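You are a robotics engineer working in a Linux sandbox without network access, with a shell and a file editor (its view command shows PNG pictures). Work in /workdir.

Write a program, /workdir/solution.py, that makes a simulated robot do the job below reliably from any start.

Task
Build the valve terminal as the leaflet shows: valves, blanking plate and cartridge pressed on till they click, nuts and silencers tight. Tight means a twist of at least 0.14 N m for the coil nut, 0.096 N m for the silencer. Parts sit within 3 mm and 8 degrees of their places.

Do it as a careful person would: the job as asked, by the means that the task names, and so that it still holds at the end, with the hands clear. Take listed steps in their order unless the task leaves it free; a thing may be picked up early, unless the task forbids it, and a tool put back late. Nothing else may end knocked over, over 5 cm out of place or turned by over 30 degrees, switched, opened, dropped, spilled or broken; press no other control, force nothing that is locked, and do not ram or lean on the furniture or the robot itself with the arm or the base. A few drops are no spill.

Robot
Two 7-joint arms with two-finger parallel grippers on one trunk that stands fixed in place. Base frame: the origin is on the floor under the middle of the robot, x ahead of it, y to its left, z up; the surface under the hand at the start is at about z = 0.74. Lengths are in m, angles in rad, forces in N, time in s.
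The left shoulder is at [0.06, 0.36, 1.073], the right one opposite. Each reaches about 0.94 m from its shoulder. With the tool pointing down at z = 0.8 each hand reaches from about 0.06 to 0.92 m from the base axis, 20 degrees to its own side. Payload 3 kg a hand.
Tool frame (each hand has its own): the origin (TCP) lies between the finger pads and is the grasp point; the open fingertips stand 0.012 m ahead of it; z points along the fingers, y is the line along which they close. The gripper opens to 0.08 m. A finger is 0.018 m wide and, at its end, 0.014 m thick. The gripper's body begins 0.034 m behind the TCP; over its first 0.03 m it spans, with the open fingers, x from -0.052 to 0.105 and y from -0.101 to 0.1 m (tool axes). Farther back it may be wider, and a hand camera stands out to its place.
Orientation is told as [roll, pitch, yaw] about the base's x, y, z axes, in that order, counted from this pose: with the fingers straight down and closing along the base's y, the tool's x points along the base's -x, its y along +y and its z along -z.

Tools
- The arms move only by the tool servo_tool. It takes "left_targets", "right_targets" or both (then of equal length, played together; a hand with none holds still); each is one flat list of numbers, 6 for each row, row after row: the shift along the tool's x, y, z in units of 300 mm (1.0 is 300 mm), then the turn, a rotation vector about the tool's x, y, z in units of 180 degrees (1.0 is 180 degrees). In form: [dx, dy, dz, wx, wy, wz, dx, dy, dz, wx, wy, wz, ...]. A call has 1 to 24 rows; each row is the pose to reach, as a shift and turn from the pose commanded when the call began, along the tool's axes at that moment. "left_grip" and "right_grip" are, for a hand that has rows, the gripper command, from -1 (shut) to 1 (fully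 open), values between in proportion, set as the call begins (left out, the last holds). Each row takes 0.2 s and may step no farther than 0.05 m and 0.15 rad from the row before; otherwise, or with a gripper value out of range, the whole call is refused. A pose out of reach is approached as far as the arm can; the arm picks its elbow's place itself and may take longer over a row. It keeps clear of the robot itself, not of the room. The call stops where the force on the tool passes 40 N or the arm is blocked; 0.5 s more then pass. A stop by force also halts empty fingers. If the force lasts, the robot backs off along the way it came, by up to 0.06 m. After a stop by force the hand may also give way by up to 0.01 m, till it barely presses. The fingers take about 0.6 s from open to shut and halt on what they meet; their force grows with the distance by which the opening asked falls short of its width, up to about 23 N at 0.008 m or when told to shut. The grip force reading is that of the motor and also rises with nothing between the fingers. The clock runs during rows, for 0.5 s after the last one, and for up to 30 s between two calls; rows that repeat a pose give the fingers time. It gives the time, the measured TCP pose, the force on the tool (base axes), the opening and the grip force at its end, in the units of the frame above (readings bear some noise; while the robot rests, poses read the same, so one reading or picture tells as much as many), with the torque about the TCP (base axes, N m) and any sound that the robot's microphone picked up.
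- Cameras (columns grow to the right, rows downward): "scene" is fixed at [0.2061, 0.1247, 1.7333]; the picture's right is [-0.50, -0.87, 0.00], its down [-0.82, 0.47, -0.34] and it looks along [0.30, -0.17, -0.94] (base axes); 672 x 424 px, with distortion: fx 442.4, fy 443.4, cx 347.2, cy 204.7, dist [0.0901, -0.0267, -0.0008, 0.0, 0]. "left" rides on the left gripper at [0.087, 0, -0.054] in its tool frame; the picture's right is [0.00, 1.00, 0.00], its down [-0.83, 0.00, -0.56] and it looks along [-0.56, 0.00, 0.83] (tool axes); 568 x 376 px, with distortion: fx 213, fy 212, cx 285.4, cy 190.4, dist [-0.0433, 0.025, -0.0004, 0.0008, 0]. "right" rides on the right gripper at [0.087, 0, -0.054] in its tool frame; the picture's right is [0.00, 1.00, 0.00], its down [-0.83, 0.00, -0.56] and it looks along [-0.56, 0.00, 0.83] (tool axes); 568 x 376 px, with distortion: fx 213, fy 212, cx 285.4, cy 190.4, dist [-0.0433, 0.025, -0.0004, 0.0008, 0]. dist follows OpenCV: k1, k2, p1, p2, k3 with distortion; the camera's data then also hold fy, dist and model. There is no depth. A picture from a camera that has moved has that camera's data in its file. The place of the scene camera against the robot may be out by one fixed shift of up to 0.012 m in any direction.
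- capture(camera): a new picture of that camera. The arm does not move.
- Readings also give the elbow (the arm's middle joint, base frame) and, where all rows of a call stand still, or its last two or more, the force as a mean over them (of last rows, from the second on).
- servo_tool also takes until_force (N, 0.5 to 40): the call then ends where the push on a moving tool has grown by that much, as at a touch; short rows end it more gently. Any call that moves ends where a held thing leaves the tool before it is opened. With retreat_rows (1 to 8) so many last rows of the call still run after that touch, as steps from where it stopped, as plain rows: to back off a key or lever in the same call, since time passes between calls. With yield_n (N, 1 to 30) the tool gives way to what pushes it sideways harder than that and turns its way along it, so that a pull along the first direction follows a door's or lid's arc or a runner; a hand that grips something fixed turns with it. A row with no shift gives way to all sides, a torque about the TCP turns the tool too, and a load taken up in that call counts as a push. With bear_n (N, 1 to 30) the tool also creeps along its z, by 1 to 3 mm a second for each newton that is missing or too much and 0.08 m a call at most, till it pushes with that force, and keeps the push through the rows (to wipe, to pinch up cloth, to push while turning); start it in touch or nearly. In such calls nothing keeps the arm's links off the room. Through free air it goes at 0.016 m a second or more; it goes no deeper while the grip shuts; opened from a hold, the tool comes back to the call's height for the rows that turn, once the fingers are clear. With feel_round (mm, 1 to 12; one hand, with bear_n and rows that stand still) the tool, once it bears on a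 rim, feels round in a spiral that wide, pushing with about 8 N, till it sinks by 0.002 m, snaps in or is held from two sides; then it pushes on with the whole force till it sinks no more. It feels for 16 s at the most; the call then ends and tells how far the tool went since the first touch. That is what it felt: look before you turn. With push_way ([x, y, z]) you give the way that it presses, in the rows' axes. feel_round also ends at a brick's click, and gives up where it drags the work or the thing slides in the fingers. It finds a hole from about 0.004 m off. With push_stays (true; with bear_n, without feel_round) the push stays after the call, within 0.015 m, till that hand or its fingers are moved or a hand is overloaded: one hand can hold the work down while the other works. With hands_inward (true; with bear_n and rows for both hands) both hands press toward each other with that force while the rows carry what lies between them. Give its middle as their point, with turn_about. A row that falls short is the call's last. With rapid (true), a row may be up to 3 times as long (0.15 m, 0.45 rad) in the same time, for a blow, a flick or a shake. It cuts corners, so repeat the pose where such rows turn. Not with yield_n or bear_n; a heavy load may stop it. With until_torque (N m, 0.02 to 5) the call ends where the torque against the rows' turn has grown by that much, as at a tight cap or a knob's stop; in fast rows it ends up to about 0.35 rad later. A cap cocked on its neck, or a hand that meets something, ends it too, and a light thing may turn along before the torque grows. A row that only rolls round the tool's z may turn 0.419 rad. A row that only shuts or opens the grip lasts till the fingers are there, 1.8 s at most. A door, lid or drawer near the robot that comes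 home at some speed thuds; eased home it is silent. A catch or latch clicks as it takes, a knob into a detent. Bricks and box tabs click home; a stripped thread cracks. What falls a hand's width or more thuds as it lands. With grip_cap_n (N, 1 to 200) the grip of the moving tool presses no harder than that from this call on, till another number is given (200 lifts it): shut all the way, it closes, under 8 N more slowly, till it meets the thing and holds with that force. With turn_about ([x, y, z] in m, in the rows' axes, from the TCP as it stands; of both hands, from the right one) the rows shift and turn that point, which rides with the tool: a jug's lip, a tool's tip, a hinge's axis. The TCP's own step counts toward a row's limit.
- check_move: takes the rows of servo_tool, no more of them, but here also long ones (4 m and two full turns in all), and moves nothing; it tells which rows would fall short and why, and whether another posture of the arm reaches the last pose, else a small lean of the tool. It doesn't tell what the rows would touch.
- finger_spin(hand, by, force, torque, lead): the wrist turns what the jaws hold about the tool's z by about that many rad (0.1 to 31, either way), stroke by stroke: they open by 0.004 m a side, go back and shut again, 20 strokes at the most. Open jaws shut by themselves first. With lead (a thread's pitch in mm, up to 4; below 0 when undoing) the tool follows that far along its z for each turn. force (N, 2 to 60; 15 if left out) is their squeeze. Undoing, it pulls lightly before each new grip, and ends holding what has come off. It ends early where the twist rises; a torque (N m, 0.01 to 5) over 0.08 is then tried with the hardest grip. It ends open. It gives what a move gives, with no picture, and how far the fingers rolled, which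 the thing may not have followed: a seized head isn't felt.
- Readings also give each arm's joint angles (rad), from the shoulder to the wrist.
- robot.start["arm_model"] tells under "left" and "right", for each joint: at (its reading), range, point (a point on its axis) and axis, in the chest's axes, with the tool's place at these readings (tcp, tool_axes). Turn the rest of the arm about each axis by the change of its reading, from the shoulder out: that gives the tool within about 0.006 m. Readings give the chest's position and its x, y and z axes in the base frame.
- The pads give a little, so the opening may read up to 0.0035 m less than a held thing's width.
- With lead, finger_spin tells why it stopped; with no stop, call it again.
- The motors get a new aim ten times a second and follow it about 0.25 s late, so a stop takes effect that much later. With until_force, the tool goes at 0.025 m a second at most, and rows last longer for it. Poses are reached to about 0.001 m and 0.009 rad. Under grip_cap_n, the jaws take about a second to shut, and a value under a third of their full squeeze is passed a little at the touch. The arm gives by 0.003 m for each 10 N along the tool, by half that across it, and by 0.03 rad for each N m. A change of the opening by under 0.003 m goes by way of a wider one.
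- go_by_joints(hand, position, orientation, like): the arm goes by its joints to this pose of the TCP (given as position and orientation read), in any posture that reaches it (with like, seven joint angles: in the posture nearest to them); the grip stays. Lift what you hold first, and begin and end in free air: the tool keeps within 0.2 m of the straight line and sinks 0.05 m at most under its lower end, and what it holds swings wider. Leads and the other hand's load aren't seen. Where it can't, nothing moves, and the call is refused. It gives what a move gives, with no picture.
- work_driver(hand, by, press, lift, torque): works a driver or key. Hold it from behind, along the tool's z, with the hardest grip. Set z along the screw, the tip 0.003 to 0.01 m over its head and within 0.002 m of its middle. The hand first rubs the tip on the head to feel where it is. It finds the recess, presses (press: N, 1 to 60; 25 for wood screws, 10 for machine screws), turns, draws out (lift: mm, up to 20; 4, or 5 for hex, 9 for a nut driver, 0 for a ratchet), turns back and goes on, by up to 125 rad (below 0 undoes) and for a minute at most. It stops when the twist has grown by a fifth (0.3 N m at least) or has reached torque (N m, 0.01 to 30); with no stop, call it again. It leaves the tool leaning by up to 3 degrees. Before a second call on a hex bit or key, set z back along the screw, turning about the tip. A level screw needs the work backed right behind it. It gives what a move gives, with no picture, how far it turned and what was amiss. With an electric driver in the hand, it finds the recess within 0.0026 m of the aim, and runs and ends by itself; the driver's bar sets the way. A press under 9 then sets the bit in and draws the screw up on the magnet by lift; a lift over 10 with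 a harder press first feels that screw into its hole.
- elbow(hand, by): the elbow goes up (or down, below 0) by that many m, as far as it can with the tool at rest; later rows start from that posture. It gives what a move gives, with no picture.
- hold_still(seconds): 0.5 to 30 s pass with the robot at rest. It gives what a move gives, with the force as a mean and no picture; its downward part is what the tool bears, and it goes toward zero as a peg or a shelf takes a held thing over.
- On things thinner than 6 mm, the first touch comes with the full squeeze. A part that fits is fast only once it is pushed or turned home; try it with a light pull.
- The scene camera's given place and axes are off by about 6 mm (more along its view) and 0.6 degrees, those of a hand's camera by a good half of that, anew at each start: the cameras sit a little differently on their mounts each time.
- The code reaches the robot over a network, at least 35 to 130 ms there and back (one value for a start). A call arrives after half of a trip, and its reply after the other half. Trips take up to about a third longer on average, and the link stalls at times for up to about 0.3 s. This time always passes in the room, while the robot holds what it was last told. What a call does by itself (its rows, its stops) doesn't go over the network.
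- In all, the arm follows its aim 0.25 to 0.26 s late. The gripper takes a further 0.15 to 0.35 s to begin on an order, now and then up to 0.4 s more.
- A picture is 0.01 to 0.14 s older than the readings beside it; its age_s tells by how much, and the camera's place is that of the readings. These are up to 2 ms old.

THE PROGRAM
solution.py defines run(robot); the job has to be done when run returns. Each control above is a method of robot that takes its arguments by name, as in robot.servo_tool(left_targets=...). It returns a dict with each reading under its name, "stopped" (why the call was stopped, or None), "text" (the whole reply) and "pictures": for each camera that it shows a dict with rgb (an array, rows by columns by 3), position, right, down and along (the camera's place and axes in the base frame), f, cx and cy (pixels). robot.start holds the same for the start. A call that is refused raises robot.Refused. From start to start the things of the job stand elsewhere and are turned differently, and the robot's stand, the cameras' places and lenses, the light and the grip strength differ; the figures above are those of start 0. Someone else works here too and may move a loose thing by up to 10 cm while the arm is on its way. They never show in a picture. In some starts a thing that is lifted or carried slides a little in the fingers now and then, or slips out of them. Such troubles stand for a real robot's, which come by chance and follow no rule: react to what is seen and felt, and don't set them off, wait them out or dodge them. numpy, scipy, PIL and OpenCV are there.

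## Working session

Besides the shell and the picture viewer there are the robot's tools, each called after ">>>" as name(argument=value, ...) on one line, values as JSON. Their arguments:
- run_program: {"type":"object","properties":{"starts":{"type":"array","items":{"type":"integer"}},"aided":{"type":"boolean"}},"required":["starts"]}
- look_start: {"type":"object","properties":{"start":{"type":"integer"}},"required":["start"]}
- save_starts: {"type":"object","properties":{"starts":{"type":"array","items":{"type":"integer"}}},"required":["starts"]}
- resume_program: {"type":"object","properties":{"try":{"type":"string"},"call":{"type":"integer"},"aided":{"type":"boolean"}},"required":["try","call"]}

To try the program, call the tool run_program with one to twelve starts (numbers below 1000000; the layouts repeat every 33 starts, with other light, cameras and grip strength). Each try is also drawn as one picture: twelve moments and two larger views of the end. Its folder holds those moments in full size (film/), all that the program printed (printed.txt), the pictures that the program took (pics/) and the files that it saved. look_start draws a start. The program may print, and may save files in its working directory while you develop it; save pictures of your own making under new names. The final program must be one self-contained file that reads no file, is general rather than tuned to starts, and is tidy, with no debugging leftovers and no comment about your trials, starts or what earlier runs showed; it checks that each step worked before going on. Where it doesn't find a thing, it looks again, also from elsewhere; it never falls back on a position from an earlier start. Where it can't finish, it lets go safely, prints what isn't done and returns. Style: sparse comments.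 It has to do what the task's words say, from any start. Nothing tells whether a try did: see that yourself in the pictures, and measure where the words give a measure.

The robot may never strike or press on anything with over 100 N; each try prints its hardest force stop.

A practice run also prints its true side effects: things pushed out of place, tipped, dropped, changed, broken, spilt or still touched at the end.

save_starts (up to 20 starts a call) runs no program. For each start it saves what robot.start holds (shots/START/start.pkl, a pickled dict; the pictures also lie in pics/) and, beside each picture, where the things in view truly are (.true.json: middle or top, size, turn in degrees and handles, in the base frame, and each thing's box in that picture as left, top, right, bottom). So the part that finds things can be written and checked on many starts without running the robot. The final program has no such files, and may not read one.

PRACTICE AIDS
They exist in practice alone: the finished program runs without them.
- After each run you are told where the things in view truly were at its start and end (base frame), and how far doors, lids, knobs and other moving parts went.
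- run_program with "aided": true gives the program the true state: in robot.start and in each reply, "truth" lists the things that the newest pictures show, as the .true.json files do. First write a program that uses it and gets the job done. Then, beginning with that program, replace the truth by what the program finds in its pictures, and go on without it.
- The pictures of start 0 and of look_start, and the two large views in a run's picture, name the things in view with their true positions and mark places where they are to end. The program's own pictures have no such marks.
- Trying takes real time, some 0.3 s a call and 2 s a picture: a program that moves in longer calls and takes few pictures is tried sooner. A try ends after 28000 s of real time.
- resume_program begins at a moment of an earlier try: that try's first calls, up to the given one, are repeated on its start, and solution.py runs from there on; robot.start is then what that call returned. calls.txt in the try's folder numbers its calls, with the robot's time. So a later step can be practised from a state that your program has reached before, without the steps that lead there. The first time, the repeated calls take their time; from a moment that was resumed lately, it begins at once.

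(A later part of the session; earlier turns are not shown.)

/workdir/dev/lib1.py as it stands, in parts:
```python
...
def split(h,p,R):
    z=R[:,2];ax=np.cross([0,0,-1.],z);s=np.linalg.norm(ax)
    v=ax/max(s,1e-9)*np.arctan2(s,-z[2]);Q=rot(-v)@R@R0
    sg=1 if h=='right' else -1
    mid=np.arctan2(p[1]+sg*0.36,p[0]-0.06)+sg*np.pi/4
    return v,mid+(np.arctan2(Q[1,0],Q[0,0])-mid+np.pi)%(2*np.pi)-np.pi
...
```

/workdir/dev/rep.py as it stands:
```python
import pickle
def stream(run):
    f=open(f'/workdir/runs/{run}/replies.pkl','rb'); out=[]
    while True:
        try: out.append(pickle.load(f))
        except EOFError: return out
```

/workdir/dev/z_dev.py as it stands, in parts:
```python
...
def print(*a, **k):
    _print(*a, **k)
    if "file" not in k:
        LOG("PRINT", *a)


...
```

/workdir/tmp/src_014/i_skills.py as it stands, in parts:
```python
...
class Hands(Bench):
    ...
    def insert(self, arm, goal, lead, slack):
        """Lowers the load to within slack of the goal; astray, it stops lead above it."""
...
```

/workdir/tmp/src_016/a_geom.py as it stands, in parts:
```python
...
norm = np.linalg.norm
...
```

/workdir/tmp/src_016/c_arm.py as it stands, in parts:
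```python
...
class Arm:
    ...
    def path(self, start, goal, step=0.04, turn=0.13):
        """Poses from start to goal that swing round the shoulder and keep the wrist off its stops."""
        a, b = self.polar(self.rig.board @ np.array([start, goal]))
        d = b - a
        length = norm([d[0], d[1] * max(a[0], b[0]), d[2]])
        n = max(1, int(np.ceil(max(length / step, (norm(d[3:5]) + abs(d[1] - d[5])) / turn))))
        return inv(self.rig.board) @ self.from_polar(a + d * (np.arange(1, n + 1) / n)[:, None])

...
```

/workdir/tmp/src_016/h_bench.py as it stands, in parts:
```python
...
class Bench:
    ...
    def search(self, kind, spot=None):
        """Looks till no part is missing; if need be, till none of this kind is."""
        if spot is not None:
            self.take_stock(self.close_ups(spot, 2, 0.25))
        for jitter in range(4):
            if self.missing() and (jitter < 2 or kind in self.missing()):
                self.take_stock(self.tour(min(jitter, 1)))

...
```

>>> run_program(starts=[0,2,24,26,28,29,30,31,32,13,20,21], aided=true)

```text
start 0: the program ran to its end; ended at 1242 s after 779 calls; force stops 0; side effects: none; picture: runs/020_start0/film.png
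truly, at the start (base frame, m): solenoid coil middle [0.425, -0.143, 0.76], turned 59.0 degrees; solenoid coil middle [0.544, -0.06, 0.764], turned -165.0 degrees; solenoid coil middle [0.646, -0.156, 0.764], turned -178.0 degrees; red valve middle [0.451, 0.047, 0.781], turned 138.0 degrees; yellow valve middle [0.486, 0.226, 0.781], turned 150.0 degrees; green valve middle [0.745, 0.002, 0.781], turned -89.0 degrees; coil nut middle [0.452, 0.153, 0.754], turned -134.0 degrees; coil nut middle [0.495, 0.107, 0.754], turned 41.0 degrees; coil nut middle [0.739, 0.13, 0.754], turned -66.0 degrees; blanking plate middle [0.691, 0.297, 0.755], turned -113.0 degrees; silencer middle [0.57, 0.162, 0.766], turned 8.0 degrees; silencer middle [0.77, -0.212, 0.766], turned 6.0 degrees; supply cartridge middle [0.497, -0.099, 0.763], turned 83.0 degrees; valve manifold middle [0.641, 0.01, 0.77], turned -90.0 degrees; lab shirt middle [0.557, 0.491, 0.79]; valve kit board middle [0.606, 0.01, 0.748], turned -90.0 degrees
truly, at the end (base frame, m): solenoid coil middle [0.675, -0.015, 0.826], turned -92.0 degrees; solenoid coil middle [0.676, 0.034, 0.826], turned -92.0 degrees; solenoid coil middle [0.676, 0.085, 0.826], turned -92.0 degrees; red valve middle [0.663, 0.085, 0.819], turned -92.0 degrees; yellow valve middle [0.663, 0.035, 0.819], turned -92.0 degrees; green valve middle [0.663, -0.015, 0.819], turned -92.0 degrees; coil nut middle [0.669, 0.035, 0.848], turned 69.0 degrees; coil nut middle [0.669, 0.085, 0.848], turned 151.0 degrees; coil nut middle [0.669, -0.015, 0.848], turned -2.0 degrees; blanking plate middle [0.663, -0.065, 0.795], turned -90.0 degrees; silencer middle [0.608, 0.072, 0.798], turned 154.0 degrees; silencer middle [0.608, -0.052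, 0.798], turned 9.0 degrees; supply cartridge middle [0.608, 0.01, 0.795], turned 123.0 degrees; lab shirt middle [0.557, 0.491, 0.79]; folded lab shirt middle [0.605, -0.444, 0.769], turned -89.0 degrees; lab shirt middle [0.777, 0.492, 0.79]
The valve terminal is built.
sim 1242 s, cpu 86 s, 779 calls

start 2: the program ran to its end; ended at 1099 s after 656 calls; force stops 0; side effects: none; picture: runs/020_start2/film.png
truly, at the start (base frame, m): solenoid coil middle [0.449, -0.172, 0.764], turned 166.0 degrees; solenoid coil middle [0.33, -0.098, 0.762], turned -133.0 degrees; solenoid coil middle [0.534, -0.289, 0.764], turned -93.0 degrees; red valve middle [0.412, 0.083, 0.781], turned 98.0 degrees; yellow valve middle [0.38, -0.177, 0.781], turned -134.0 degrees; green valve middle [0.414, 0.024, 0.781], turned 5.0 degrees; coil nut middle [0.353, 0.073, 0.754], turned 142.0 degrees; coil nut middle [0.507, 0.116, 0.754], turned 156.0 degrees; coil nut middle [0.654, -0.164, 0.754], turned 84.0 degrees; blanking plate middle [0.587, 0.177, 0.756], turned 158.0 degrees; silencer middle [0.365, 0.158, 0.766], turned -86.0 degrees; silencer middle [0.654, -0.255, 0.766], turned -70.0 degrees; supply cartridge middle [0.665, -0.106, 0.763], turned -128.0 degrees; lab shirt middle [0.677, 0.391, 0.79]; wash basket middle [0.571, 0.385, 0.77], turned 90.0 degrees; lab shirt middle [0.457, 0.391, 0.79]
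truly, at the end (base frame, m): solenoid coil middle [0.576, -0.066, 0.826], turned -94.0 degrees; solenoid coil middle [0.576, -0.116, 0.826], turned -94.0 degrees; solenoid coil middle [0.576, -0.016, 0.826], turned -91.0 degrees; red valve middle [0.563, -0.015, 0.819], turned -92.0 degrees; yellow valve middle [0.563, -0.065, 0.819], turned -92.0 degrees; green valve middle [0.563, -0.115, 0.819], turned -92.0 degrees; coil nut middle [0.569, -0.015, 0.848], turned -2.0 degrees; coil nut middle [0.569, -0.065, 0.848], turned 124.0 degrees; coil nut middle [0.569, -0.115, 0.848], turned -89.0 degrees; blanking plate middle [0.563, -0.165, 0.795], turned -90.0 degrees; silencer middle [0.508, -0.152, 0.798], turned -132.0 degrees; silencer middle [0.508, -0.028, 0.798], turned -56.0 degrees; supply cartridge middle [0.508, -0.09, 0.795], turned 173.0 degrees; lab shirt middle [0.677, 0.391, 0.79]; folded lab shirt middle [0.505, -0.544, 0.769], turned -89.0 degrees; lab shirt middle [0.457, 0.391, 0.79]
The valve terminal is built.
sim 1099 s, cpu 88 s, 656 calls

start 24: the program ran to its end; ended at 3882 s after 2272 calls; force stops 0; side effects: terminal silencer on the floor; picture: runs/020_start24/film.png
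truly, at the start (base frame, m): solenoid coil middle [0.802, -0.289, 0.764], turned -55.0 degrees; solenoid coil middle [0.571, -0.269, 0.764], turned 11.0 degrees; solenoid coil middle [0.591, -0.02, 0.764], turned 61.0 degrees; red valve middle [0.5, 0.049, 0.781], turned -98.0 degrees; yellow valve middle [0.499, -0.159, 0.781], turned -149.0 degrees; green valve middle [0.689, 0.116, 0.781], turned 77.0 degrees; coil nut middle [0.779, -0.163, 0.754], turned -151.0 degrees; coil nut middle [0.734, -0.303, 0.754], turned -45.0 degrees; coil nut middle [0.486, 0.168, 0.751], turned 90.0 degrees; blanking plate middle [0.476, -0.038, 0.754], turned -53.0 degrees; silencer middle [0.468, -0.109, 0.759], turned -12.0 degrees; silencer middle [0.666, -0.279, 0.766], turned 130.0 degrees; supply cartridge middle [0.504, -0.265, 0.763], turned 149.0 degrees; valve kit board middle [0.656, -0.09, 0.748], turned -90.0 degrees; valve manifold middle [0.691, -0.09, 0.77], turned -90.0 degrees; folded lab shirt middle [0.655, -0.544, 0.769], turned -89.0 degrees
truly, at the end (base frame, m): solenoid coil middle [0.726, -0.115, 0.826], turned -93.0 degrees; solenoid coil middle [0.726, -0.016, 0.826], turned -92.0 degrees; solenoid coil middle [0.727, -0.065, 0.826], turned -92.0 degrees; red valve middle [0.713, -0.015, 0.819], turned -92.0 degrees; yellow valve middle [0.713, -0.065, 0.819], turned -92.0 degrees; green valve middle [0.713, -0.115, 0.819], turned -92.0 degrees; coil nut middle [0.719, -0.065, 0.848], turned 42.0 degrees; coil nut middle [0.719, -0.015, 0.848], turned 34.0 degrees; coil nut middle [0.719, -0.115, 0.848], turned 36.0 degrees; blanking plate middle [0.713, -0.165, 0.795], turned -90.0 degrees; silencer middle [0.658, -0.028, 0.798], turned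 -57.0 degrees; supply cartridge middle [0.658, -0.09, 0.795], turned 165.0 degrees; lab shirt middle [0.607, 0.391, 0.79]; folded lab shirt middle [0.655, -0.544, 0.769], turned -89.0 degrees; folded lab shirt middle [0.672, -0.539, 0.749], turned -91.0 degrees; wash basket middle [0.721, 0.385, 0.77], turned 90.0 degrees
Mishap: the silencer slipped out of the fingers.
Mishap: found no silencer that the fingers can get at.
Mishap: found no silencer that the fingers can get at.
Mishap: found no silencer that the fingers can get at.
Mishap: found no silencer that the fingers can get at.
Mishap: found no silencer that the fingers can get at.
Mishap: found no silencer that the fingers can get at.
Mishap: found no silencer that the fingers can get at.
Mishap: found no silencer that the fingers can get at.
Mishap: found no silencer that the fingers can get at.
Mishap: found no silencer that the fingers can get at.
Not done: silencer.
sim 3882 s, cpu 1016 s, 2272 calls

start 26: the program ran to its end; ended at 1286 s after 726 calls; force stops 0; side effects: none; picture: runs/020_start26/film.png
truly, at the start (base frame, m): solenoid coil middle [0.725, -0.252, 0.764], turned 172.0 degrees; solenoid coil middle [0.564, -0.136, 0.764], turned -85.0 degrees; solenoid coil middle [0.52, -0.006, 0.764], turned 164.0 degrees; red valve middle [0.527, 0.253, 0.778], turned 141.0 degrees; yellow valve middle [0.505, 0.127, 0.781], turned -164.0 degrees; green valve middle [0.657, 0.263, 0.775], turned 101.0 degrees; coil nut middle [0.574, 0.071, 0.754], turned -73.0 degrees; coil nut middle [0.492, -0.219, 0.754], turned 97.0 degrees; coil nut middle [0.467, 0.231, 0.746], turned 116.0 degrees; blanking plate middle [0.767, 0.19, 0.756], turned 107.0 degrees; silencer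 middle [0.79, 0.099, 0.766], turned -10.0 degrees; silencer middle [0.598, -0.273, 0.766], turned 170.0 degrees; supply cartridge middle [0.638, 0.107, 0.763], turned 4.0 degrees; valve manifold middle [0.691, -0.04, 0.77], turned -90.0 degrees; valve kit board middle [0.656, -0.04, 0.748], turned -90.0 degrees; lab shirt middle [0.607, 0.442, 0.789]
truly, at the end (base frame, m): solenoid coil middle [0.726, -0.066, 0.826], turned -93.0 degrees; solenoid coil middle [0.726, 0.035, 0.826], turned -92.0 degrees; solenoid coil middle [0.726, -0.015, 0.826], turned -91.0 degrees; red valve middle [0.713, 0.035, 0.819], turned -92.0 degrees; yellow valve middle [0.713, -0.015, 0.819], turned -92.0 degrees; green valve middle [0.713, -0.065, 0.819], turned -92.0 degrees; coil nut middle [0.719, -0.015, 0.848], turned 48.0 degrees; coil nut middle [0.719, 0.035, 0.848], turned -77.0 degrees; coil nut middle [0.719, -0.065, 0.848], turned -55.0 degrees; blanking plate middle [0.713, -0.115, 0.795], turned -90.0 degrees; silencer middle [0.658, -0.102, 0.798], turned -15.0 degrees; silencer middle [0.658, 0.022, 0.798], turned -158.0 degrees; supply cartridge middle [0.658, -0.04, 0.795], turned -2.0 degrees; lab shirt middle [0.607, 0.442, 0.789]; folded lab shirt middle [0.655, -0.494, 0.769], turned -89.0 degrees; wash basket middle [0.721, 0.435, 0.77], turned 90.0 degrees
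Mishap: the red valve slipped out of the fingers.
Mishap: the red valve slipped out of the fingers.
The valve terminal is built.
sim 1286 s, cpu 147 s, 726 calls

start 28: the program ran to its end; ended at 1318 s after 848 calls; force stops 1, the hardest at 40 N; side effects: none; picture: runs/020_start28/film.png
truly, at the start (base frame, m): solenoid coil middle [0.534, -0.179, 0.764], turned 86.0 degrees; solenoid coil middle [0.523, -0.108, 0.764], turned 146.0 degrees; solenoid coil middle [0.487, 0.027, 0.764], turned -10.0 degrees; red valve middle [0.545, 0.263, 0.781], turned -178.0 degrees; yellow valve middle [0.414, 0.056, 0.775], turned 14.0 degrees; green valve middle [0.424, 0.115, 0.777], turned 74.0 degrees; coil nut middle [0.537, -0.025, 0.754], turned -168.0 degrees; coil nut middle [0.412, 0.183, 0.746], turned -56.0 degrees; coil nut middle [0.413, -0.064, 0.746], turned -13.0 degrees; blanking plate middle [0.706, 0.256, 0.756], turned -74.0 degrees; silencer middle [0.621, 0.186, 0.766], turned -128.0 degrees; silencer middle [0.419, -0.144, 0.759], turned 90.0 degrees; supply cartridge middle [0.741, -0.007, 0.763], turned 18.0 degrees; lab shirt middle [0.557, 0.491, 0.79]; valve manifold middle [0.641, 0.01, 0.77], turned -90.0 degrees; valve kit board middle [0.606, 0.01, 0.748], turned -90.0 degrees
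truly, at the end (base frame, m): solenoid coil middle [0.677, -0.015, 0.826], turned -91.0 degrees; solenoid coil middle [0.677, 0.085, 0.826], turned -92.0 degrees; solenoid coil middle [0.676, 0.035, 0.826], turned -91.0 degrees; red valve middle [0.663, 0.085, 0.819], turned -92.0 degrees; yellow valve middle [0.663, 0.035, 0.819], turned -91.0 degrees; green valve middle [0.663, -0.015, 0.819], turned -92.0 degrees; coil nut middle [0.669, 0.035, 0.848], turned 6.0 degrees; coil nut middle [0.669, -0.015, 0.848], turned -6.0 degrees; coil nut middle [0.669, 0.085, 0.848], turned -169.0 degrees; blanking plate middle [0.663, -0.065, 0.795], turned -91.0 degrees; silencer middle [0.608, -0.052, 0.798], turned -74.0 degrees; silencer middle [0.608, 0.072, 0.798], turned 24.0 degrees; supply cartridge middle [0.608, 0.01, 0.795], turned 7.0 degrees; lab shirt middle [0.557, 0.491, 0.79]; folded lab shirt middle [0.605, -0.444, 0.769], turned -89.0 degrees; lab shirt middle [0.777, 0.492, 0.79]
Mishap: something is in the way of the fingers.
The valve terminal is built.
sim 1318 s, cpu 105 s, 848 calls

start 29: the program ran to its end; ended at 1090 s after 648 calls; force stops 1, the hardest at 40 N; side effects: none; picture: runs/020_start29/film.png
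truly, at the start (base frame, m): solenoid coil middle [0.497, 0.138, 0.764], turned 102.0 degrees; solenoid coil middle [0.408, -0.273, 0.764], turned -130.0 degrees; solenoid coil middle [0.631, -0.249, 0.764], turned -52.0 degrees; red valve middle [0.642, 0.198, 0.781], turned -90.0 degrees; yellow valve middle [0.408, 0.182, 0.781], turned -27.0 degrees; green valve middle [0.705, 0.204, 0.781], turned 160.0 degrees; coil nut middle [0.365, -0.194, 0.746], turned -29.0 degrees; coil nut middle [0.505, 0.057, 0.754], turned -115.0 degrees; coil nut middle [0.406, -0.058, 0.754], turned 140.0 degrees; blanking plate middle [0.453, 0.248, 0.755], turned -10.0 degrees; silencer middle [0.364, -0.013, 0.759], turned -178.0 degrees; silencer middle [0.705, 0.076, 0.766], turned 5.0 degrees; supply cartridge middle [0.696, -0.08, 0.763], turned -116.0 degrees; lab shirt middle [0.507, 0.441, 0.79]; valve manifold middle [0.591, -0.04, 0.77], turned -90.0 degrees; wash basket middle [0.621, 0.435, 0.77], turned 90.0 degrees
truly, at the end (base frame, m): solenoid coil middle [0.626, -0.066, 0.826], turned -91.0 degrees; solenoid coil middle [0.626, 0.034, 0.826], turned -93.0 degrees; solenoid coil middle [0.625, -0.016, 0.826], turned -92.0 degrees; red valve middle [0.613, 0.035, 0.819], turned -92.0 degrees; yellow valve middle [0.613, -0.015, 0.819], turned -92.0 degrees; green valve middle [0.613, -0.065, 0.819], turned -92.0 degrees; coil nut middle [0.619, 0.034, 0.848], turned -5.0 degrees; coil nut middle [0.619, -0.066, 0.848], turned 80.0 degrees; coil nut middle [0.619, -0.016, 0.848], turned -91.0 degrees; blanking plate middle [0.612, -0.115, 0.795], turned -90.0 degrees; silencer middle [0.558, 0.022, 0.798], turned 19.0 degrees; silencer middle [0.558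, -0.102, 0.798], turned 7.0 degrees; supply cartridge middle [0.558, -0.04, 0.795], turned -44.0 degrees; lab shirt middle [0.727, 0.441, 0.79]; lab shirt middle [0.507, 0.441, 0.79]; folded lab shirt middle [0.555, -0.494, 0.769], turned -89.0 degrees
The valve terminal is built.
sim 1090 s, cpu 84 s, 648 calls

start 30: the program ran to its end; ended at 4828 s after 2639 calls; force stops 0; side effects: terminal silencer on the floor; picture: runs/020_start30/film.png
truly, at the start (base frame, m): solenoid coil middle [0.843, -0.112, 0.764], turned -139.0 degrees; solenoid coil middle [0.685, -0.175, 0.764], turned -99.0 degrees; solenoid coil middle [0.749, -0.214, 0.764], turned -5.0 degrees; red valve middle [0.493, 0.031, 0.753], turned 9.0 degrees; yellow valve middle [0.764, 0.27, 0.781], turned 39.0 degrees; green valve middle [0.848, 0.259, 0.781], turned 76.0 degrees; coil nut middle [0.689, 0.278, 0.754], turned -22.0 degrees; coil nut middle [0.845, 0.209, 0.754], turned 161.0 degrees; coil nut middle [0.704, 0.162, 0.754], turned -91.0 degrees; blanking plate middle [0.607, 0.123, 0.756], turned 102.0 degrees; silencer middle [0.524, 0.285, 0.759], turned 140.0 degrees; silencer middle [0.634, -0.078, 0.766], turned -125.0 degrees; supply cartridge middle [0.813, -0.19, 0.763], turned -136.0 degrees; lab shirt middle [0.657, 0.491, 0.79]; wash basket middle [0.771, 0.485, 0.77], turned 90.0 degrees; lab shirt middle [0.877, 0.491, 0.79]
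truly, at the end (base frame, m): solenoid coil middle [0.776, 0.085, 0.826], turned -92.0 degrees; solenoid coil middle [0.776, 0.035, 0.826], turned -93.0 degrees; solenoid coil middle [0.776, -0.016, 0.826], turned -93.0 degrees; red valve middle [0.763, 0.085, 0.819], turned -91.0 degrees; yellow valve middle [0.763, 0.035, 0.819], turned -92.0 degrees; green valve middle [0.763, -0.015, 0.819], turned -92.0 degrees; coil nut middle [0.769, 0.035, 0.848], turned -46.0 degrees; coil nut middle [0.769, -0.015, 0.848], turned -167.0 degrees; coil nut middle [0.769, 0.085, 0.848], turned -106.0 degrees; blanking plate middle [0.763, -0.065, 0.795], turned -90.0 degrees; silencer middle [-0.101, 0.525, 0.01], turned -122.0 degrees; silencer middle [0.708, 0.072, 0.798], turned -69.0 degrees; supply cartridge middle [0.708, 0.01, 0.795], turned -122.0 degrees; lab shirt middle [0.657, 0.491, 0.79]; folded lab shirt middle [0.705, -0.444, 0.769], turned -89.0 degrees; folded lab shirt middle [0.722, -0.439, 0.749], turned -91.0 degrees
Mishap: the yellow valve slipped out of the fingers.
Mishap: something is in the way to the yellow valve.
Mishap: something is in the way to the yellow valve.
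Mishap: something is in the way to the yellow valve.
Mishap: something is in the way to the yellow valve.
Mishap: something is in the way to the yellow valve.
Mishap: the silencer slipped out of the fingers.
Mishap: found no silencer that the fingers can get at.
Mishap: found no silencer that the fingers can get at.
Mishap: found no silencer that the fingers can get at.
Mishap: found no silencer that the fingers can get at.
Mishap: found no silencer that the fingers can get at.
Mishap: found no silencer that the fingers can get at.
Mishap: found no silencer that the fingers can get at.
Mishap: found no silencer that the fingers can get at.
Mishap: found no silencer that the fingers can get at.
Mishap: found no silencer that the fingers can get at.
Not done: silencer.
sim 4828 s, cpu 1270 s, 2639 calls

start 31: the program ran to its end; ended at 1262 s after 771 calls; force stops 0; side effects: none; picture: runs/020_start31/film.png
truly, at the start (base frame, m): solenoid coil middle [0.635, -0.159, 0.764], turned -166.0 degrees; solenoid coil middle [0.476, -0.065, 0.76], turned 126.0 degrees; solenoid coil middle [0.496, -0.211, 0.764], turned -129.0 degrees; red valve middle [0.591, -0.034, 0.781], turned 101.0 degrees; yellow valve middle [0.495, -0.002, 0.781], turned -52.0 degrees; green valve middle [0.795, 0.117, 0.781], turned -65.0 degrees; coil nut middle [0.667, 0.228, 0.754], turned 55.0 degrees; coil nut middle [0.566, 0.221, 0.754], turned -142.0 degrees; coil nut middle [0.733, -0.207, 0.754], turned 168.0 degrees; blanking plate middle [0.505, 0.222, 0.756], turned 23.0 degrees; silencer middle [0.8, -0.047, 0.766], turned -54.0 degrees; silencer middle [0.795, 0.181, 0.766], turned -113.0 degrees; supply cartridge middle [0.548, -0.116, 0.763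], turned -47.0 degrees; valve manifold middle [0.691, 0.01, 0.77], turned -90.0 degrees; valve kit board middle [0.656, 0.01, 0.748], turned -90.0 degrees; folded lab shirt middle [0.655, -0.444, 0.769], turned -89.0 degrees
truly, at the end (base frame, m): solenoid coil middle [0.726, 0.034, 0.826], turned -94.0 degrees; solenoid coil middle [0.726, -0.015, 0.826], turned -91.0 degrees; solenoid coil middle [0.726, 0.084, 0.826], turned -93.0 degrees; red valve middle [0.713, 0.085, 0.819], turned -92.0 degrees; yellow valve middle [0.713, 0.035, 0.819], turned -91.0 degrees; green valve middle [0.713, -0.015, 0.819], turned -92.0 degrees; coil nut middle [0.719, -0.015, 0.848], turned 41.0 degrees; coil nut middle [0.719, 0.035, 0.848], turned -65.0 degrees; coil nut middle [0.719, 0.085, 0.848], turned 74.0 degrees; blanking plate middle [0.713, -0.065, 0.795], turned -91.0 degrees; silencer middle [0.658, -0.052, 0.798], turned -132.0 degrees; silencer middle [0.658, 0.072, 0.798], turned -133.0 degrees; supply cartridge middle [0.658, 0.01, 0.795], turned -8.0 degrees; lab shirt middle [0.607, 0.491, 0.79]; folded lab shirt middle [0.655, -0.444, 0.769], turned -89.0 degrees; folded lab shirt middle [0.672, -0.439, 0.749], turned -91.0 degrees
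The valve terminal is built.
sim 1262 s, cpu 94 s, 771 calls

start 32: the program ran to its end; ended at 1152 s after 686 calls; force stops 1, the hardest at 40 N; side effects: none; picture: runs/020_start32/film.png
truly, at the start (base frame, m): solenoid coil middle [0.707, -0.156, 0.764], turned 80.0 degrees; solenoid coil middle [0.384, -0.327, 0.763], turned -33.0 degrees; solenoid coil middle [0.383, -0.11, 0.762], turned -116.0 degrees; red valve middle [0.409, -0.053, 0.781], turned 1.0 degrees; yellow valve middle [0.568, 0.102, 0.781], turned -28.0 degrees; green valve middle [0.425, 0.154, 0.778], turned -8.0 degrees; coil nut middle [0.671, 0.121, 0.754], turned 125.0 degrees; coil nut middle [0.366, -0.253, 0.746], turned -109.0 degrees; coil nut middle [0.684, -0.11, 0.754], turned 53.0 degrees; blanking plate middle [0.704, -0.215, 0.756], turned 166.0 degrees; silencer middle [0.504, -0.097, 0.766], turned -152.0 degrees; silencer middle [0.699, -0.366, 0.766], turned -132.0 degrees; supply cartridge middle [0.464, -0.239, 0.763], turned 87.0 degrees; valve manifold middle [0.591, -0.14, 0.77], turned -90.0 degrees; valve kit board middle [0.556, -0.14, 0.748], turned -90.0 degrees; lab shirt middle [0.507, 0.341, 0.79]
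truly, at the end (base frame, m): solenoid coil middle [0.626, -0.066, 0.826], turned -93.0 degrees; solenoid coil middle [0.626, -0.165, 0.826], turned -91.0 degrees; solenoid coil middle [0.626, -0.115, 0.826], turned -93.0 degrees; red valve middle [0.613, -0.065, 0.819], turned -92.0 degrees; yellow valve middle [0.613, -0.115, 0.819], turned -92.0 degrees; green valve middle [0.613, -0.165, 0.819], turned -92.0 degrees; coil nut middle [0.619, -0.165, 0.848], turned -98.0 degrees; coil nut middle [0.619, -0.115, 0.848], turned 83.0 degrees; coil nut middle [0.619, -0.065, 0.848], turned 163.0 degrees; blanking plate middle [0.613, -0.215, 0.795], turned -90.0 degrees; silencer middle [0.558, -0.078, 0.798], turned -172.0 degrees; silencer middle [0.558, -0.202, 0.798], turned -96.0 degrees; supply cartridge middle [0.558, -0.14, 0.795], turned 96.0 degrees; lab shirt middle [0.727, 0.342, 0.79]; folded lab shirt middle [0.555, -0.594, 0.769], turned -89.0 degrees; lab shirt middle [0.507, 0.341, 0.79]
The valve terminal is built.
sim 1152 s, cpu 97 s, 686 calls

start 13: the program ran to its end; ended at 1190 s after 697 calls; force stops 0; side effects: none; picture: runs/020_start13/film.png
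truly, at the start (base frame, m): solenoid coil middle [0.465, -0.132, 0.764], turned -7.0 degrees; solenoid coil middle [0.547, -0.166, 0.764], turned -19.0 degrees; solenoid coil middle [0.484, -0.205, 0.764], turned 155.0 degrees; red valve middle [0.428, 0.077, 0.778], turned 130.0 degrees; yellow valve middle [0.738, 0.111, 0.781], turned 150.0 degrees; green valve middle [0.428, 0.136, 0.778], turned 72.0 degrees; coil nut middle [0.593, 0.301, 0.75], turned -133.0 degrees; coil nut middle [0.53, -0.069, 0.754], turned -158.0 degrees; coil nut middle [0.417, -0.089, 0.746], turned -105.0 degrees; blanking plate middle [0.493, 0.27, 0.756], turned 6.0 degrees; silencer middle [0.537, 0.257, 0.766], turned 30.0 degrees; silencer middle [0.767, 0.013, 0.766], turned 91.0 degrees; supply cartridge middle [0.433, -0.211, 0.756], turned -122.0 degrees; valve manifold middle [0.641, 0.01, 0.77], turned -90.0 degrees; folded lab shirt middle [0.605, -0.444, 0.769], turned -89.0 degrees; valve kit board middle [0.606, 0.01, 0.748], turned -90.0 degrees
truly, at the end (base frame, m): solenoid coil middle [0.676, 0.085, 0.826], turned -94.0 degrees; solenoid coil middle [0.676, 0.035, 0.826], turned -93.0 degrees; solenoid coil middle [0.675, -0.015, 0.826], turned -93.0 degrees; red valve middle [0.663, 0.085, 0.819], turned -92.0 degrees; yellow valve middle [0.663, 0.035, 0.819], turned -92.0 degrees; green valve middle [0.663, -0.015, 0.819], turned -92.0 degrees; coil nut middle [0.669, -0.015, 0.848], turned -64.0 degrees; coil nut middle [0.669, 0.035, 0.848], turned -73.0 degrees; coil nut middle [0.669, 0.085, 0.848], turned -75.0 degrees; blanking plate middle [0.663, -0.065, 0.795], turned -91.0 degrees; silencer middle [0.608, -0.052, 0.798], turned -57.0 degrees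; silencer middle [0.608, 0.072, 0.798], turned 153.0 degrees; supply cartridge middle [0.608, 0.01, 0.795], turned -145.0 degrees; lab shirt middle [0.557, 0.491, 0.79]; folded lab shirt middle [0.605, -0.444, 0.769], turned -89.0 degrees; lab shirt middle [0.777, 0.492, 0.79]
Mishap: the green valve slipped out of the fingers.
The valve terminal is built.
sim 1190 s, cpu 113 s, 697 calls

start 20: the program ran to its end; ended at 1143 s after 668 calls; force stops 0; side effects: none; picture: runs/020_start20/film.png
truly, at the start (base frame, m): solenoid coil middle [0.795, -0.144, 0.764], turned -165.0 degrees; solenoid coil middle [0.482, -0.254, 0.762], turned -95.0 degrees; solenoid coil middle [0.567, -0.266, 0.764], turned 145.0 degrees; red valve middle [0.658, 0.17, 0.781], turned 93.0 degrees; yellow valve middle [0.601, 0.075, 0.781], turned -94.0 degrees; green valve middle [0.79, 0.014, 0.781], turned 155.0 degrees; coil nut middle [0.589, 0.004, 0.754], turned -176.0 degrees; coil nut middle [0.476, -0.148, 0.746], turned -71.0 degrees; coil nut middle [0.57, -0.212, 0.754], turned 11.0 degrees; blanking plate middle [0.747, 0.121, 0.756], turned 117.0 degrees; silencer middle [0.52, -0.034, 0.766], turned -10.0 degrees; silencer middle [0.531, -0.111, 0.766], turned -88.0 degrees; supply cartridge middle [0.608, -0.151, 0.763], turned 171.0 degrees; valve manifold middle [0.691, -0.09, 0.77], turned -90.0 degrees; valve kit board middle [0.656, -0.09, 0.748], turned -90.0 degrees; folded lab shirt middle [0.655, -0.544, 0.769], turned -89.0 degrees
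truly, at the end (base frame, m): solenoid coil middle [0.725, -0.065, 0.826], turned -92.0 degrees; solenoid coil middle [0.726, -0.116, 0.826], turned -92.0 degrees; solenoid coil middle [0.725, -0.016, 0.826], turned -92.0 degrees; red valve middle [0.713, -0.015, 0.819], turned -92.0 degrees; yellow valve middle [0.713, -0.065, 0.819], turned -92.0 degrees; green valve middle [0.713, -0.115, 0.819], turned -92.0 degrees; coil nut middle [0.719, -0.065, 0.848], turned -3.0 degrees; coil nut middle [0.719, -0.115, 0.848], turned 111.0 degrees; coil nut middle [0.719, -0.015, 0.848], turned 125.0 degrees; blanking plate middle [0.713, -0.165, 0.795], turned -90.0 degrees; silencer middle [0.658, -0.152, 0.798], turned 43.0 degrees; silencer middle [0.658, -0.028, 0.798], turned -121.0 degrees; supply cartridge middle [0.658, -0.09, 0.795], turned 173.0 degrees; lab shirt middle [0.607, 0.391, 0.79]; folded lab shirt middle [0.655, -0.544, 0.769], turned -89.0 degrees; wash basket middle [0.721, 0.385, 0.77], turned 90.0 degrees
Mishap: the coil slipped out of the fingers.
Mishap: the red valve slipped out of the fingers.
Mishap: the coil slipped out of the fingers.
The valve terminal is built.
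sim 1142 s, cpu 107 s, 668 calls

start 21: the program ran to its end; ended at 1252 s after 716 calls; force stops 0; side effects: none; picture: runs/020_start21/film.png
truly, at the start (base frame, m): solenoid coil middle [0.557, 0.144, 0.764], turned 170.0 degrees; solenoid coil middle [0.534, -0.163, 0.763], turned -141.0 degrees; solenoid coil middle [0.681, -0.198, 0.764], turned 77.0 degrees; red valve middle [0.647, 0.111, 0.781], turned 159.0 degrees; yellow valve middle [0.625, -0.065, 0.781], turned 118.0 degrees; green valve middle [0.833, -0.019, 0.781], turned -16.0 degrees; coil nut middle [0.514, -0.026, 0.746], turned -68.0 degrees; coil nut middle [0.862, -0.086, 0.754], turned -167.0 degrees; coil nut middle [0.651, 0.044, 0.754], turned 140.0 degrees; blanking plate middle [0.839, 0.275, 0.756], turned 161.0 degrees; silencer middle [0.679, 0.184, 0.766], turned -16.0 degrees; silencer middle [0.552, -0.097, 0.766], turned 146.0 degrees; supply cartridge middle [0.858, -0.201, 0.763], turned -38.0 degrees; lab shirt middle [0.657, 0.491, 0.79]; folded lab shirt middle [0.705, -0.444, 0.769], turned -89.0 degrees; folded lab shirt middle [0.722, -0.439, 0.749], turned -91.0 degrees
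truly, at the end (base frame, m): solenoid coil middle [0.775, 0.084, 0.826], turned -93.0 degrees; solenoid coil middle [0.775, -0.015, 0.826], turned -92.0 degrees; solenoid coil middle [0.775, 0.035, 0.826], turned -92.0 degrees; red valve middle [0.763, 0.085, 0.819], turned -92.0 degrees; yellow valve middle [0.763, 0.035, 0.819], turned -92.0 degrees; green valve middle [0.763, -0.015, 0.819], turned -92.0 degrees; coil nut middle [0.769, 0.085, 0.848], turned -7.0 degrees; coil nut middle [0.769, 0.035, 0.848], turned 24.0 degrees; coil nut middle [0.769, -0.015, 0.848], turned 16.0 degrees; blanking plate middle [0.762, -0.065, 0.795], turned -90.0 degrees; silencer middle [0.707, -0.052, 0.798], turned -172.0 degrees; silencer middle [0.708, 0.072, 0.798], turned 75.0 degrees; supply cartridge middle [0.708, 0.01, 0.795], turned -15.0 degrees; lab shirt middle [0.657, 0.491, 0.79]; folded lab shirt middle [0.705, -0.444, 0.769], turned -89.0 degrees; folded lab shirt middle [0.722, -0.439, 0.749], turned -91.0 degrees
Mishap: the fingers missed the coil nut.
Mishap: the blanking plate slipped out of the fingers.
The valve terminal is built.
sim 1252 s, cpu 115 s, 716 calls
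```

```bash
cd /workdir; for s in 24 30; do echo == $s; grep -B6 -A4 "silencer slipped" runs/020_start$s/log.txt | cut -c1-190; done; python3 - <<'EOF'
import sys; sys.path.insert(0,'dev')
import numpy as np, re
from rep import stream
for run in ('020_start24','020_start30'):
    S=stream(run)
    n=int([l for l in open(f'runs/{run}/log.txt') if 'silencer slipped' in l][0].split()[0])
    for i in range(n-2,n+7):
        name,k,r=S[i]
        h='left' if 'left_targets' in k or k.get('camera')=='left' else 'right'
        print(i,name,h,r.get('time_s'),r.get(h+'_position'),r.get(h+'_orientation'),len(k.get(h+'_targets',[]))//6,[(t['centre'],t['tilt']) for t in r.get('truth') or [] if t['name']=='silencer'],[l for l in r['text'].splitlines() if l.startswith('heard')])
EOF
```

```text
== 24
 399  713.3 heard: snap
 399  713.3 touch [ 1.11 -0.05  0.35] [ 0.9  0.5 -2.3]
 400  714.5 plan silencer None 0 right 0.99 [-222.8   -19.12    6.3 ] 0.00 0.00 [-33.  62.  31.]
 406  723.9 grip 14.60 14.40 33.90 [-0.14  0.04  0.1 ]
 407  726.0 STOP stopped in row 8 (right hand): the held thing left the tool; the commanded pose is now the measured one
 407  726.0 heard: thud, thud, thud
 407  726.0 PRINT Mishap: the silencer slipped out of the fingers.
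 423  748.8 berth right [-0.16  0.05 -0.21  1.81  0.02  1.28 -0.39]
 444  777.0 berth left [-0.22  0.06  0.17  1.8  -0.01  1.29 -0.04]
 465  805.8 berth right [-0.23  0.06 -0.14  1.79  0.01  1.29 -0.38]
 486  834.8 berth left [-0.36  0.07  0.32  1.79 -0.02  1.29 -0.04]
== 30
 712 1330.4 heard: snap
 712 1330.4 touch [0.44 0.14 0.47] [ 0.2 -0.2  0.3]
 713 1331.9 plan silencer None 0 left 1.29 [-217.14  275.05    6.3 ] 0.00 0.00 [-33.  62.  31.]
 714 1337.8 berth right [-0.02  0.06 -0.18  1.8   0.02  1.28 -0.21]
 719 1347.1 grip 14.60 14.00 36.80 [-0.21 -0.3   0.26]
 720 1349.2 STOP stopped in row 7 (left hand): the held thing left the tool; the commanded pose is now the measured one
 720 1349.2 PRINT Mishap: the silencer slipped out of the fingers.
 721 1350.4 heard: thud
 736 1372.5 berth left [-0.88  0.07  0.68  1.79 -0.05  1.29 -0.18]
 737 1374.6 unwound [-0.31  0.06  0.09  1.79 -0.01  1.29 -0.22] 1.97
 758 1413.5 berth right [-0.17  0.05 -0.02  1.8  -0.    1.29 -0.18]
405 servo_tool right 722.8 [0.4681, -0.1091, 0.7756] [0.009, 0.003, 1.752] 6 [([0.468, -0.109, 0.759], 0), ([0.666, -0.279, 0.766], 0)] []
406 servo_tool right 723.9 [0.468, -0.1099, 0.7756] [0.0, 0.007, 1.752] 1 [([0.468, -0.109, 0.759], 0), ([0.666, -0.279, 0.766], 0)] []
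407 servo_tool right 726.0 [0.5172, -0.0866, 0.8586] [0.01, 0.003, 1.302] 12 [([-0.269, -0.272, 0.04], 175), ([0.666, -0.279, 0.766], 0)] ['heard: thud, thud, thud']
408 servo_tool right 727.4 [0.5165, -0.0868, 0.8595] [0.011, 0.003, 1.307] 1 [([-0.261, -0.232, 0.01], 90), ([0.666, -0.279, 0.766], 0)] []
409 servo_tool right 729.9 [0.5456, -0.1032, 0.9254] [0.0, 0.177, -0.499] 9 [([-0.261, -0.232, 0.01], 90), ([0.666, -0.279, 0.766], 0)] []
410 capture right None None None 0 [([-0.261, -0.232, 0.01], 90), ([0.666, -0.279, 0.766], 0)] []
411 servo_tool right 732.5 [0.526, -0.055, 0.9257] [0.004, 0.18, 1.307] 9 [([-0.261, -0.232, 0.01], 90), ([0.666, -0.279, 0.766], 0)] []
412 capture right None None None 0 [([-0.261, -0.232, 0.01], 90), ([0.666, -0.279, 0.766], 0)] []
413 servo_tool right 735.9 [0.4842, -0.2613, 0.9049] [-0.005, 0.179, -3.141] 9 [([-0.261, -0.232, 0.01], 90), ([0.666, -0.279, 0.766], 0)] []
718 servo_tool left 1345.9 [0.5242, 0.285, 0.7772] [-0.007, 0.0, 0.593] 7 [([0.524, 0.285, 0.759], 0), ([0.634, -0.078, 0.766], 0)] []
719 servo_tool left 1347.1 [0.5243, 0.285, 0.7774] [-0.007, 0.0, 0.593] 1 [([0.524, 0.285, 0.759], 1), ([0.634, -0.078, 0.766], 0)] []
720 servo_tool left 1349.2 [0.5696, 0.2457, 0.8619] [-0.004, 0.002, 0.463] 12 [([0.451, 0.233, 0.271], 163), ([0.634, -0.078, 0.766], 0)] []
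721 servo_tool left 1350.4 [0.5692, 0.2465, 0.8622] [-0.004, 0.002, 0.464] 1 [([-0.101, 0.525, 0.01], 90), ([0.634, -0.078, 0.766], 0)] ['heard: thud']
722 servo_tool left 1351.9 [0.6025, 0.2462, 0.9272] [0.0, 0.175, -0.044] 4 [([-0.101, 0.525, 0.01], 90), ([0.634, -0.078, 0.766], 0)] []
723 capture left None None None 0 [([-0.101, 0.525, 0.01], 90), ([0.634, -0.078, 0.766], 0)] []
724 servo_tool left 1354.7 [0.563, 0.2773, 0.9258] [-0.005, 0.176, 1.766] 9 [([-0.101, 0.525, 0.01], 90), ([0.634, -0.078, 0.766], 0)] []
725 capture left None None None 0 [([-0.101, 0.525, 0.01], 90), ([0.634, -0.078, 0.766], 0)] []
726 servo_tool left 1358.0 [0.7001, 0.1217, 0.9039] [0.002, 0.183, 1.566] 6 [([-0.101, 0.525, 0.01], 90), ([0.634, -0.078, 0.766], 0)] []
```

```bash
cd /workdir && cat > dev/t_slip.py <<'EOF'
import sys; sys.path.insert(0,'/workdir/dev')
import numpy as np, re
from rep import stream
names={"coil": "solenoid coil", "cartridge": "supply cartridge"}
for run in sys.argv[1:]:
    L=[l for l in open(f'/workdir/runs/{run}/log.txt') if 'slipped' in l]
    if not L: continue
    S=stream(run); M=np.array(next(t['centre'] for x in S[1:] if isinstance(x[2],dict) for t in x[2].get('truth') or [] if t['name']=='valve manifold'))*[1,1,0]+[0,0,.748]
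    for l in L:
        n=int(l.split()[0]); kind=re.search(r'the (.*) slipped',l)[1]; nm=names.get(kind,kind)
        name,k,r=S[n]; h='left' if 'left_targets' in k else 'right'
        def at(i): return [np.array(t['centre']) for t in S[i][2].get('truth') or [] if t['name']==nm]
        j=max(i for i in range(n) if i and S[i][1].get(h+'_grip')==-1)
        p=np.array(S[j][2][h+'_position']); A=at(j); B=at(min(n+5,len(S)-1))
        a=min(A,key=lambda c:np.linalg.norm(c-p),default=p)
        B=[b for b in B if all(np.linalg.norm(b-c)>.002 for c in A if c is not a)]
        print(run[:3],run[9:],kind,'from',((a-M)*1000).round(),'hand',((np.array(r[h+'_position'])-M)*1000).round(),'to',[((b-M)*1000).round() for b in B][:2])
EOF
python3 dev/t_slip.py $(ls runs | grep -E '^(01[569]|020)') | sed 's/array//g; s/\. / /g; s/  */ /g'
```

```text
015 3 silencer from [-116 167 19.] hand [-45 80 112.] to [([-134., 156., 10.])]
015 3 silencer from [-128 98 9.] hand [-140 93 115.] to [([-149., 90., 10.])]
015 5 red valve from [-156 -32 33.] hand [-68 21 125.] to [([-150., -27., 33.])]
015 5 coil nut from [-213 178 -2.] hand [ 27 26 130.] to [([-48., 89., 44.])]
016 13 red valve from [-213 68 30.] hand [-134 79 126.] to [([-155., 64., 33.])]
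016 13 yellow valve from [ 97 101 33.] hand [ 85 82 160.] to [([95., 90., 33.])]
016 13 green valve from [-213 127 30.] hand [-118 71 77.] to [([-120., 72., 33.])]
016 13 coil from [-157 -216 16.] hand [-122 -188 136.] to [([-155., -214., 16.])]
016 13 silencer from [-127 -16 9.] hand [-134 6 122.] to [([-120., -1., 10.])]
016 15 red valve from [-123 -8 33.] hand [-43 36 121.] to [([-111., -4., 33.])]
016 15 coil nut from [-149 60 6.] hand [-90 55 127.] to [([-131., 59., 6.])]
016 15 coil nut from [-130 59 6.] hand [ 29 26 126.] to [([-90., 92., 11.])]
016 19 coil from [-142 -153 16.] hand [ -98 -104 141.] to [([-177., -151., 13.])]
016 19 coil from [-139 -211 16.] hand [ -95 -155 141.] to [([-168., -230., 13.])]
016 19 coil from [-134 -131 16.] hand [-106 -116 138.] to [([-112., -104., 13.])]
016 20 coil from [-210 -163 14.] hand [-168 -180 107.] to [([-226., -196., 5.])]
016 20 coil from [-129 -223 16.] hand [ -85 -184 137.] to [([-136., -220., 16.])]
016 9 green valve from [-66 218 33.] hand [-114 150 124.] to [([-52., 226., 33.])]
020 13 green valve from [-213 125 30.] hand [-128 80 126.] to [([-147., 99., 33.])]
020 20 coil from [104 -54 16.] hand [ 4 -3 104.] to [([105., -48., 16.])]
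020 20 red valve from [-34 261 33.] hand [-25 229 122.] to [([-42., 258., 33.])]
020 20 coil from [-127 -191 16.] hand [ -47 -120 138.] to [([-136., -198., 16.])]
020 21 blanking plate from [ 98 265 10.] hand [ 41 243 106.] to [([ 98., 265., 8.])]
020 24 silencer from [-223 -19 11.] hand [-174 3 111.] to [([-952., -142., -738.])]
020 26 red valve from [-166 294 31.] hand [-92 205 131.] to [([-173., 255., 13.])]
020 26 red valve from [-101 194 33.] hand [-32 136 123.] to [([-89., 206., 33.])]
020 30 yellow valve from [ 23 260 33.] hand [ 27 23 159.] to [([ 41., 198., 20.])]
020 30 silencer from [-217 275 11.] hand [-171 236 114.] to [([-842., 515., -738.])]
```

```bash
cd /workdir && grep -A14 "yellow valve slipped" runs/020_start30/log.txt | cut -c1-150; for s in 28 29 32; do echo == $s; grep -B2 -A2 "STOP" runs/020_start$s/log.txt | grep -v "sank" | grep -B2 -A2 "STOP" | cut -c1-200; done; echo; grep -B3 "missed" runs/020_start21/log.txt | cut -c1-160
```

```text
  76  166.9 PRINT Mishap: the yellow valve slipped out of the fingers.
  92  195.4 berth left [-0.82  0.07  0.61  1.8  -0.04  1.28 -0.2 ]
  93  197.2 unwound [-0.38  0.05  0.16  1.81 -0.01  1.28 -0.22] 1.56
 103  210.3 plan yellow valve 20 0 left 9.89 [ 41.81 178.12  27.06] 109.40 112.50 [-83.88 200.4   32.57]
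 104  222.0 berth right [-0.87  0.06  0.69  1.81 -0.04  1.28 -0.17]
 105  224.1 unwound [-0.2   0.04  0.01  1.81  0.    1.28 -0.19] 3.44
 107  227.9 doubt yellow valve 0.07 0.00
 111  233.1 plan green valve 1.61 0 left 2.64 [107.07 248.89  11.8 ] 0.00 15.00 [-115.  200.    0.]
 116  249.5 grip 9.00 8.50 37.20 [ 0.   -0.18 -0.16]
 118  254.4 load green valve 0.52 1.15 [ 0.02 -0.28 -0.41 -1.46 -0.47 13.98] true-believed [ 0.  -0.1  1.1] yaw 1/1 tilt 0/0
 119  259.4 down -0.97
 120  260.6 plan yellow valve 20 0 left 10.64 [ 41.99 177.03  31.38] 117.27 97.50 [-116.66   21.66   24.25]
 124  268.6 PRINT Mishap: something is in the way to the yellow valve.
 130  274.6 plan yellow valve 20 0 left 9.29 [ 41.87 178.59  30.25] 109.75 112.50 [-115.27   24.64   32.75]
 132  282.6 doubt yellow valve 0.43 0.00
== 28
 556  901.3 press [ 0.1  -0.56  3.83] [ 0.2  0.8 -0.3] 3
 557  902.5 press [-0.32 -0.72  6.75] [ 0.   0.5 -0.5] 3
 558  903.4 STOP stopped in row 2 (right hand): the force on the tool passed its limit at 40 N (the readings are from after the stop); the commanded pose is now the measured one
 558  903.4 heard: snap
 558  903.4 press [ 0.1 -0.3  1.8] [-0.5  0.6 -1.4] 4
== 29
 568  962.5 pull [ 1.9   3.4  -2.51] [-0.1 -0.  -0. ]
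 574  972.4 roll 1.60  [-32.63 -61.73  67.4 ] 14.60 [ 0.8  0.7 -0.5] -0.02 5 yaw -96
 577  976.6 STOP stopped in row 1 (right hand): the force on the tool passed its limit at 40 N (the readings are from after the stop); the commanded pose is now the measured one
 577  976.6 roll 0.00  after the [-32.53 -61.23  67.1 ] 14.70 [ 0.4 -0.3  0. ] 0.03 5 yaw -97
 582  983.3 roll 1.61  [-33.43 -61.83  67.4 ] 14.70 [-2.2   0.4  -0.11] -0.02 5 yaw 171
== 32
 155  283.2 prod red valve -0.98 -1.08 0.00 4
 155  283.2 plan coil 1.36 0 right 0.77 [-214.09   32.86   12.09] 14.07 7.50 [-135.   -10.     0.1]
 156  287.1 STOP stopped in row 2 (right hand): the held thing left the tool; the commanded pose is now the measured one
 161  295.8 grip 25.20 25.90 41.90 [ 0.06 -0.15  0.4 ]
 164  299.3 load coil 0.38 0.42 [ 0.04  0.28  1.19  1.33 -0.46  2.45] true-believed [ 0.5 -0.3  0.1] yaw 0/-0 tilt 1/0
--
 484  858.8 roll 0.60  [-32.46  61.84  70.32] 14.50 [ 0.4 -0.1 -0.3] -0.02 5 yaw 154
 485  860.1 pull [ 0.59  0.34 -2.81] [0. 0. 0.]
 489  865.2 STOP stopped in row 1 (right hand): the force on the tool passed its limit at 40 N (the readings are from after the stop); the commanded pose is now the measured one
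 489  865.2 roll 0.00  after the [-33.16  62.03  67.82] 15.00 [0.6 0.9 0.6] 0.01 5 yaw 155
 492  869.4 roll 0.80  [-32.16  61.73  68.03] 15.00 [-0.91 -1.    2.9 ] 0.02 5 yaw 109

  32   80.3 down -0.38
  33   81.5 plan coil nut 0.01 1 right 6.35 [120.63 -96.26   6.  ] 0.00 22.50 [-135.  -220.     0.1]
  39   94.0 grip 21.20 0.20 29.30 [-0.19  0.2   0.05]
  40   95.2 PRINT Mishap: the fingers missed the coil nut.
```

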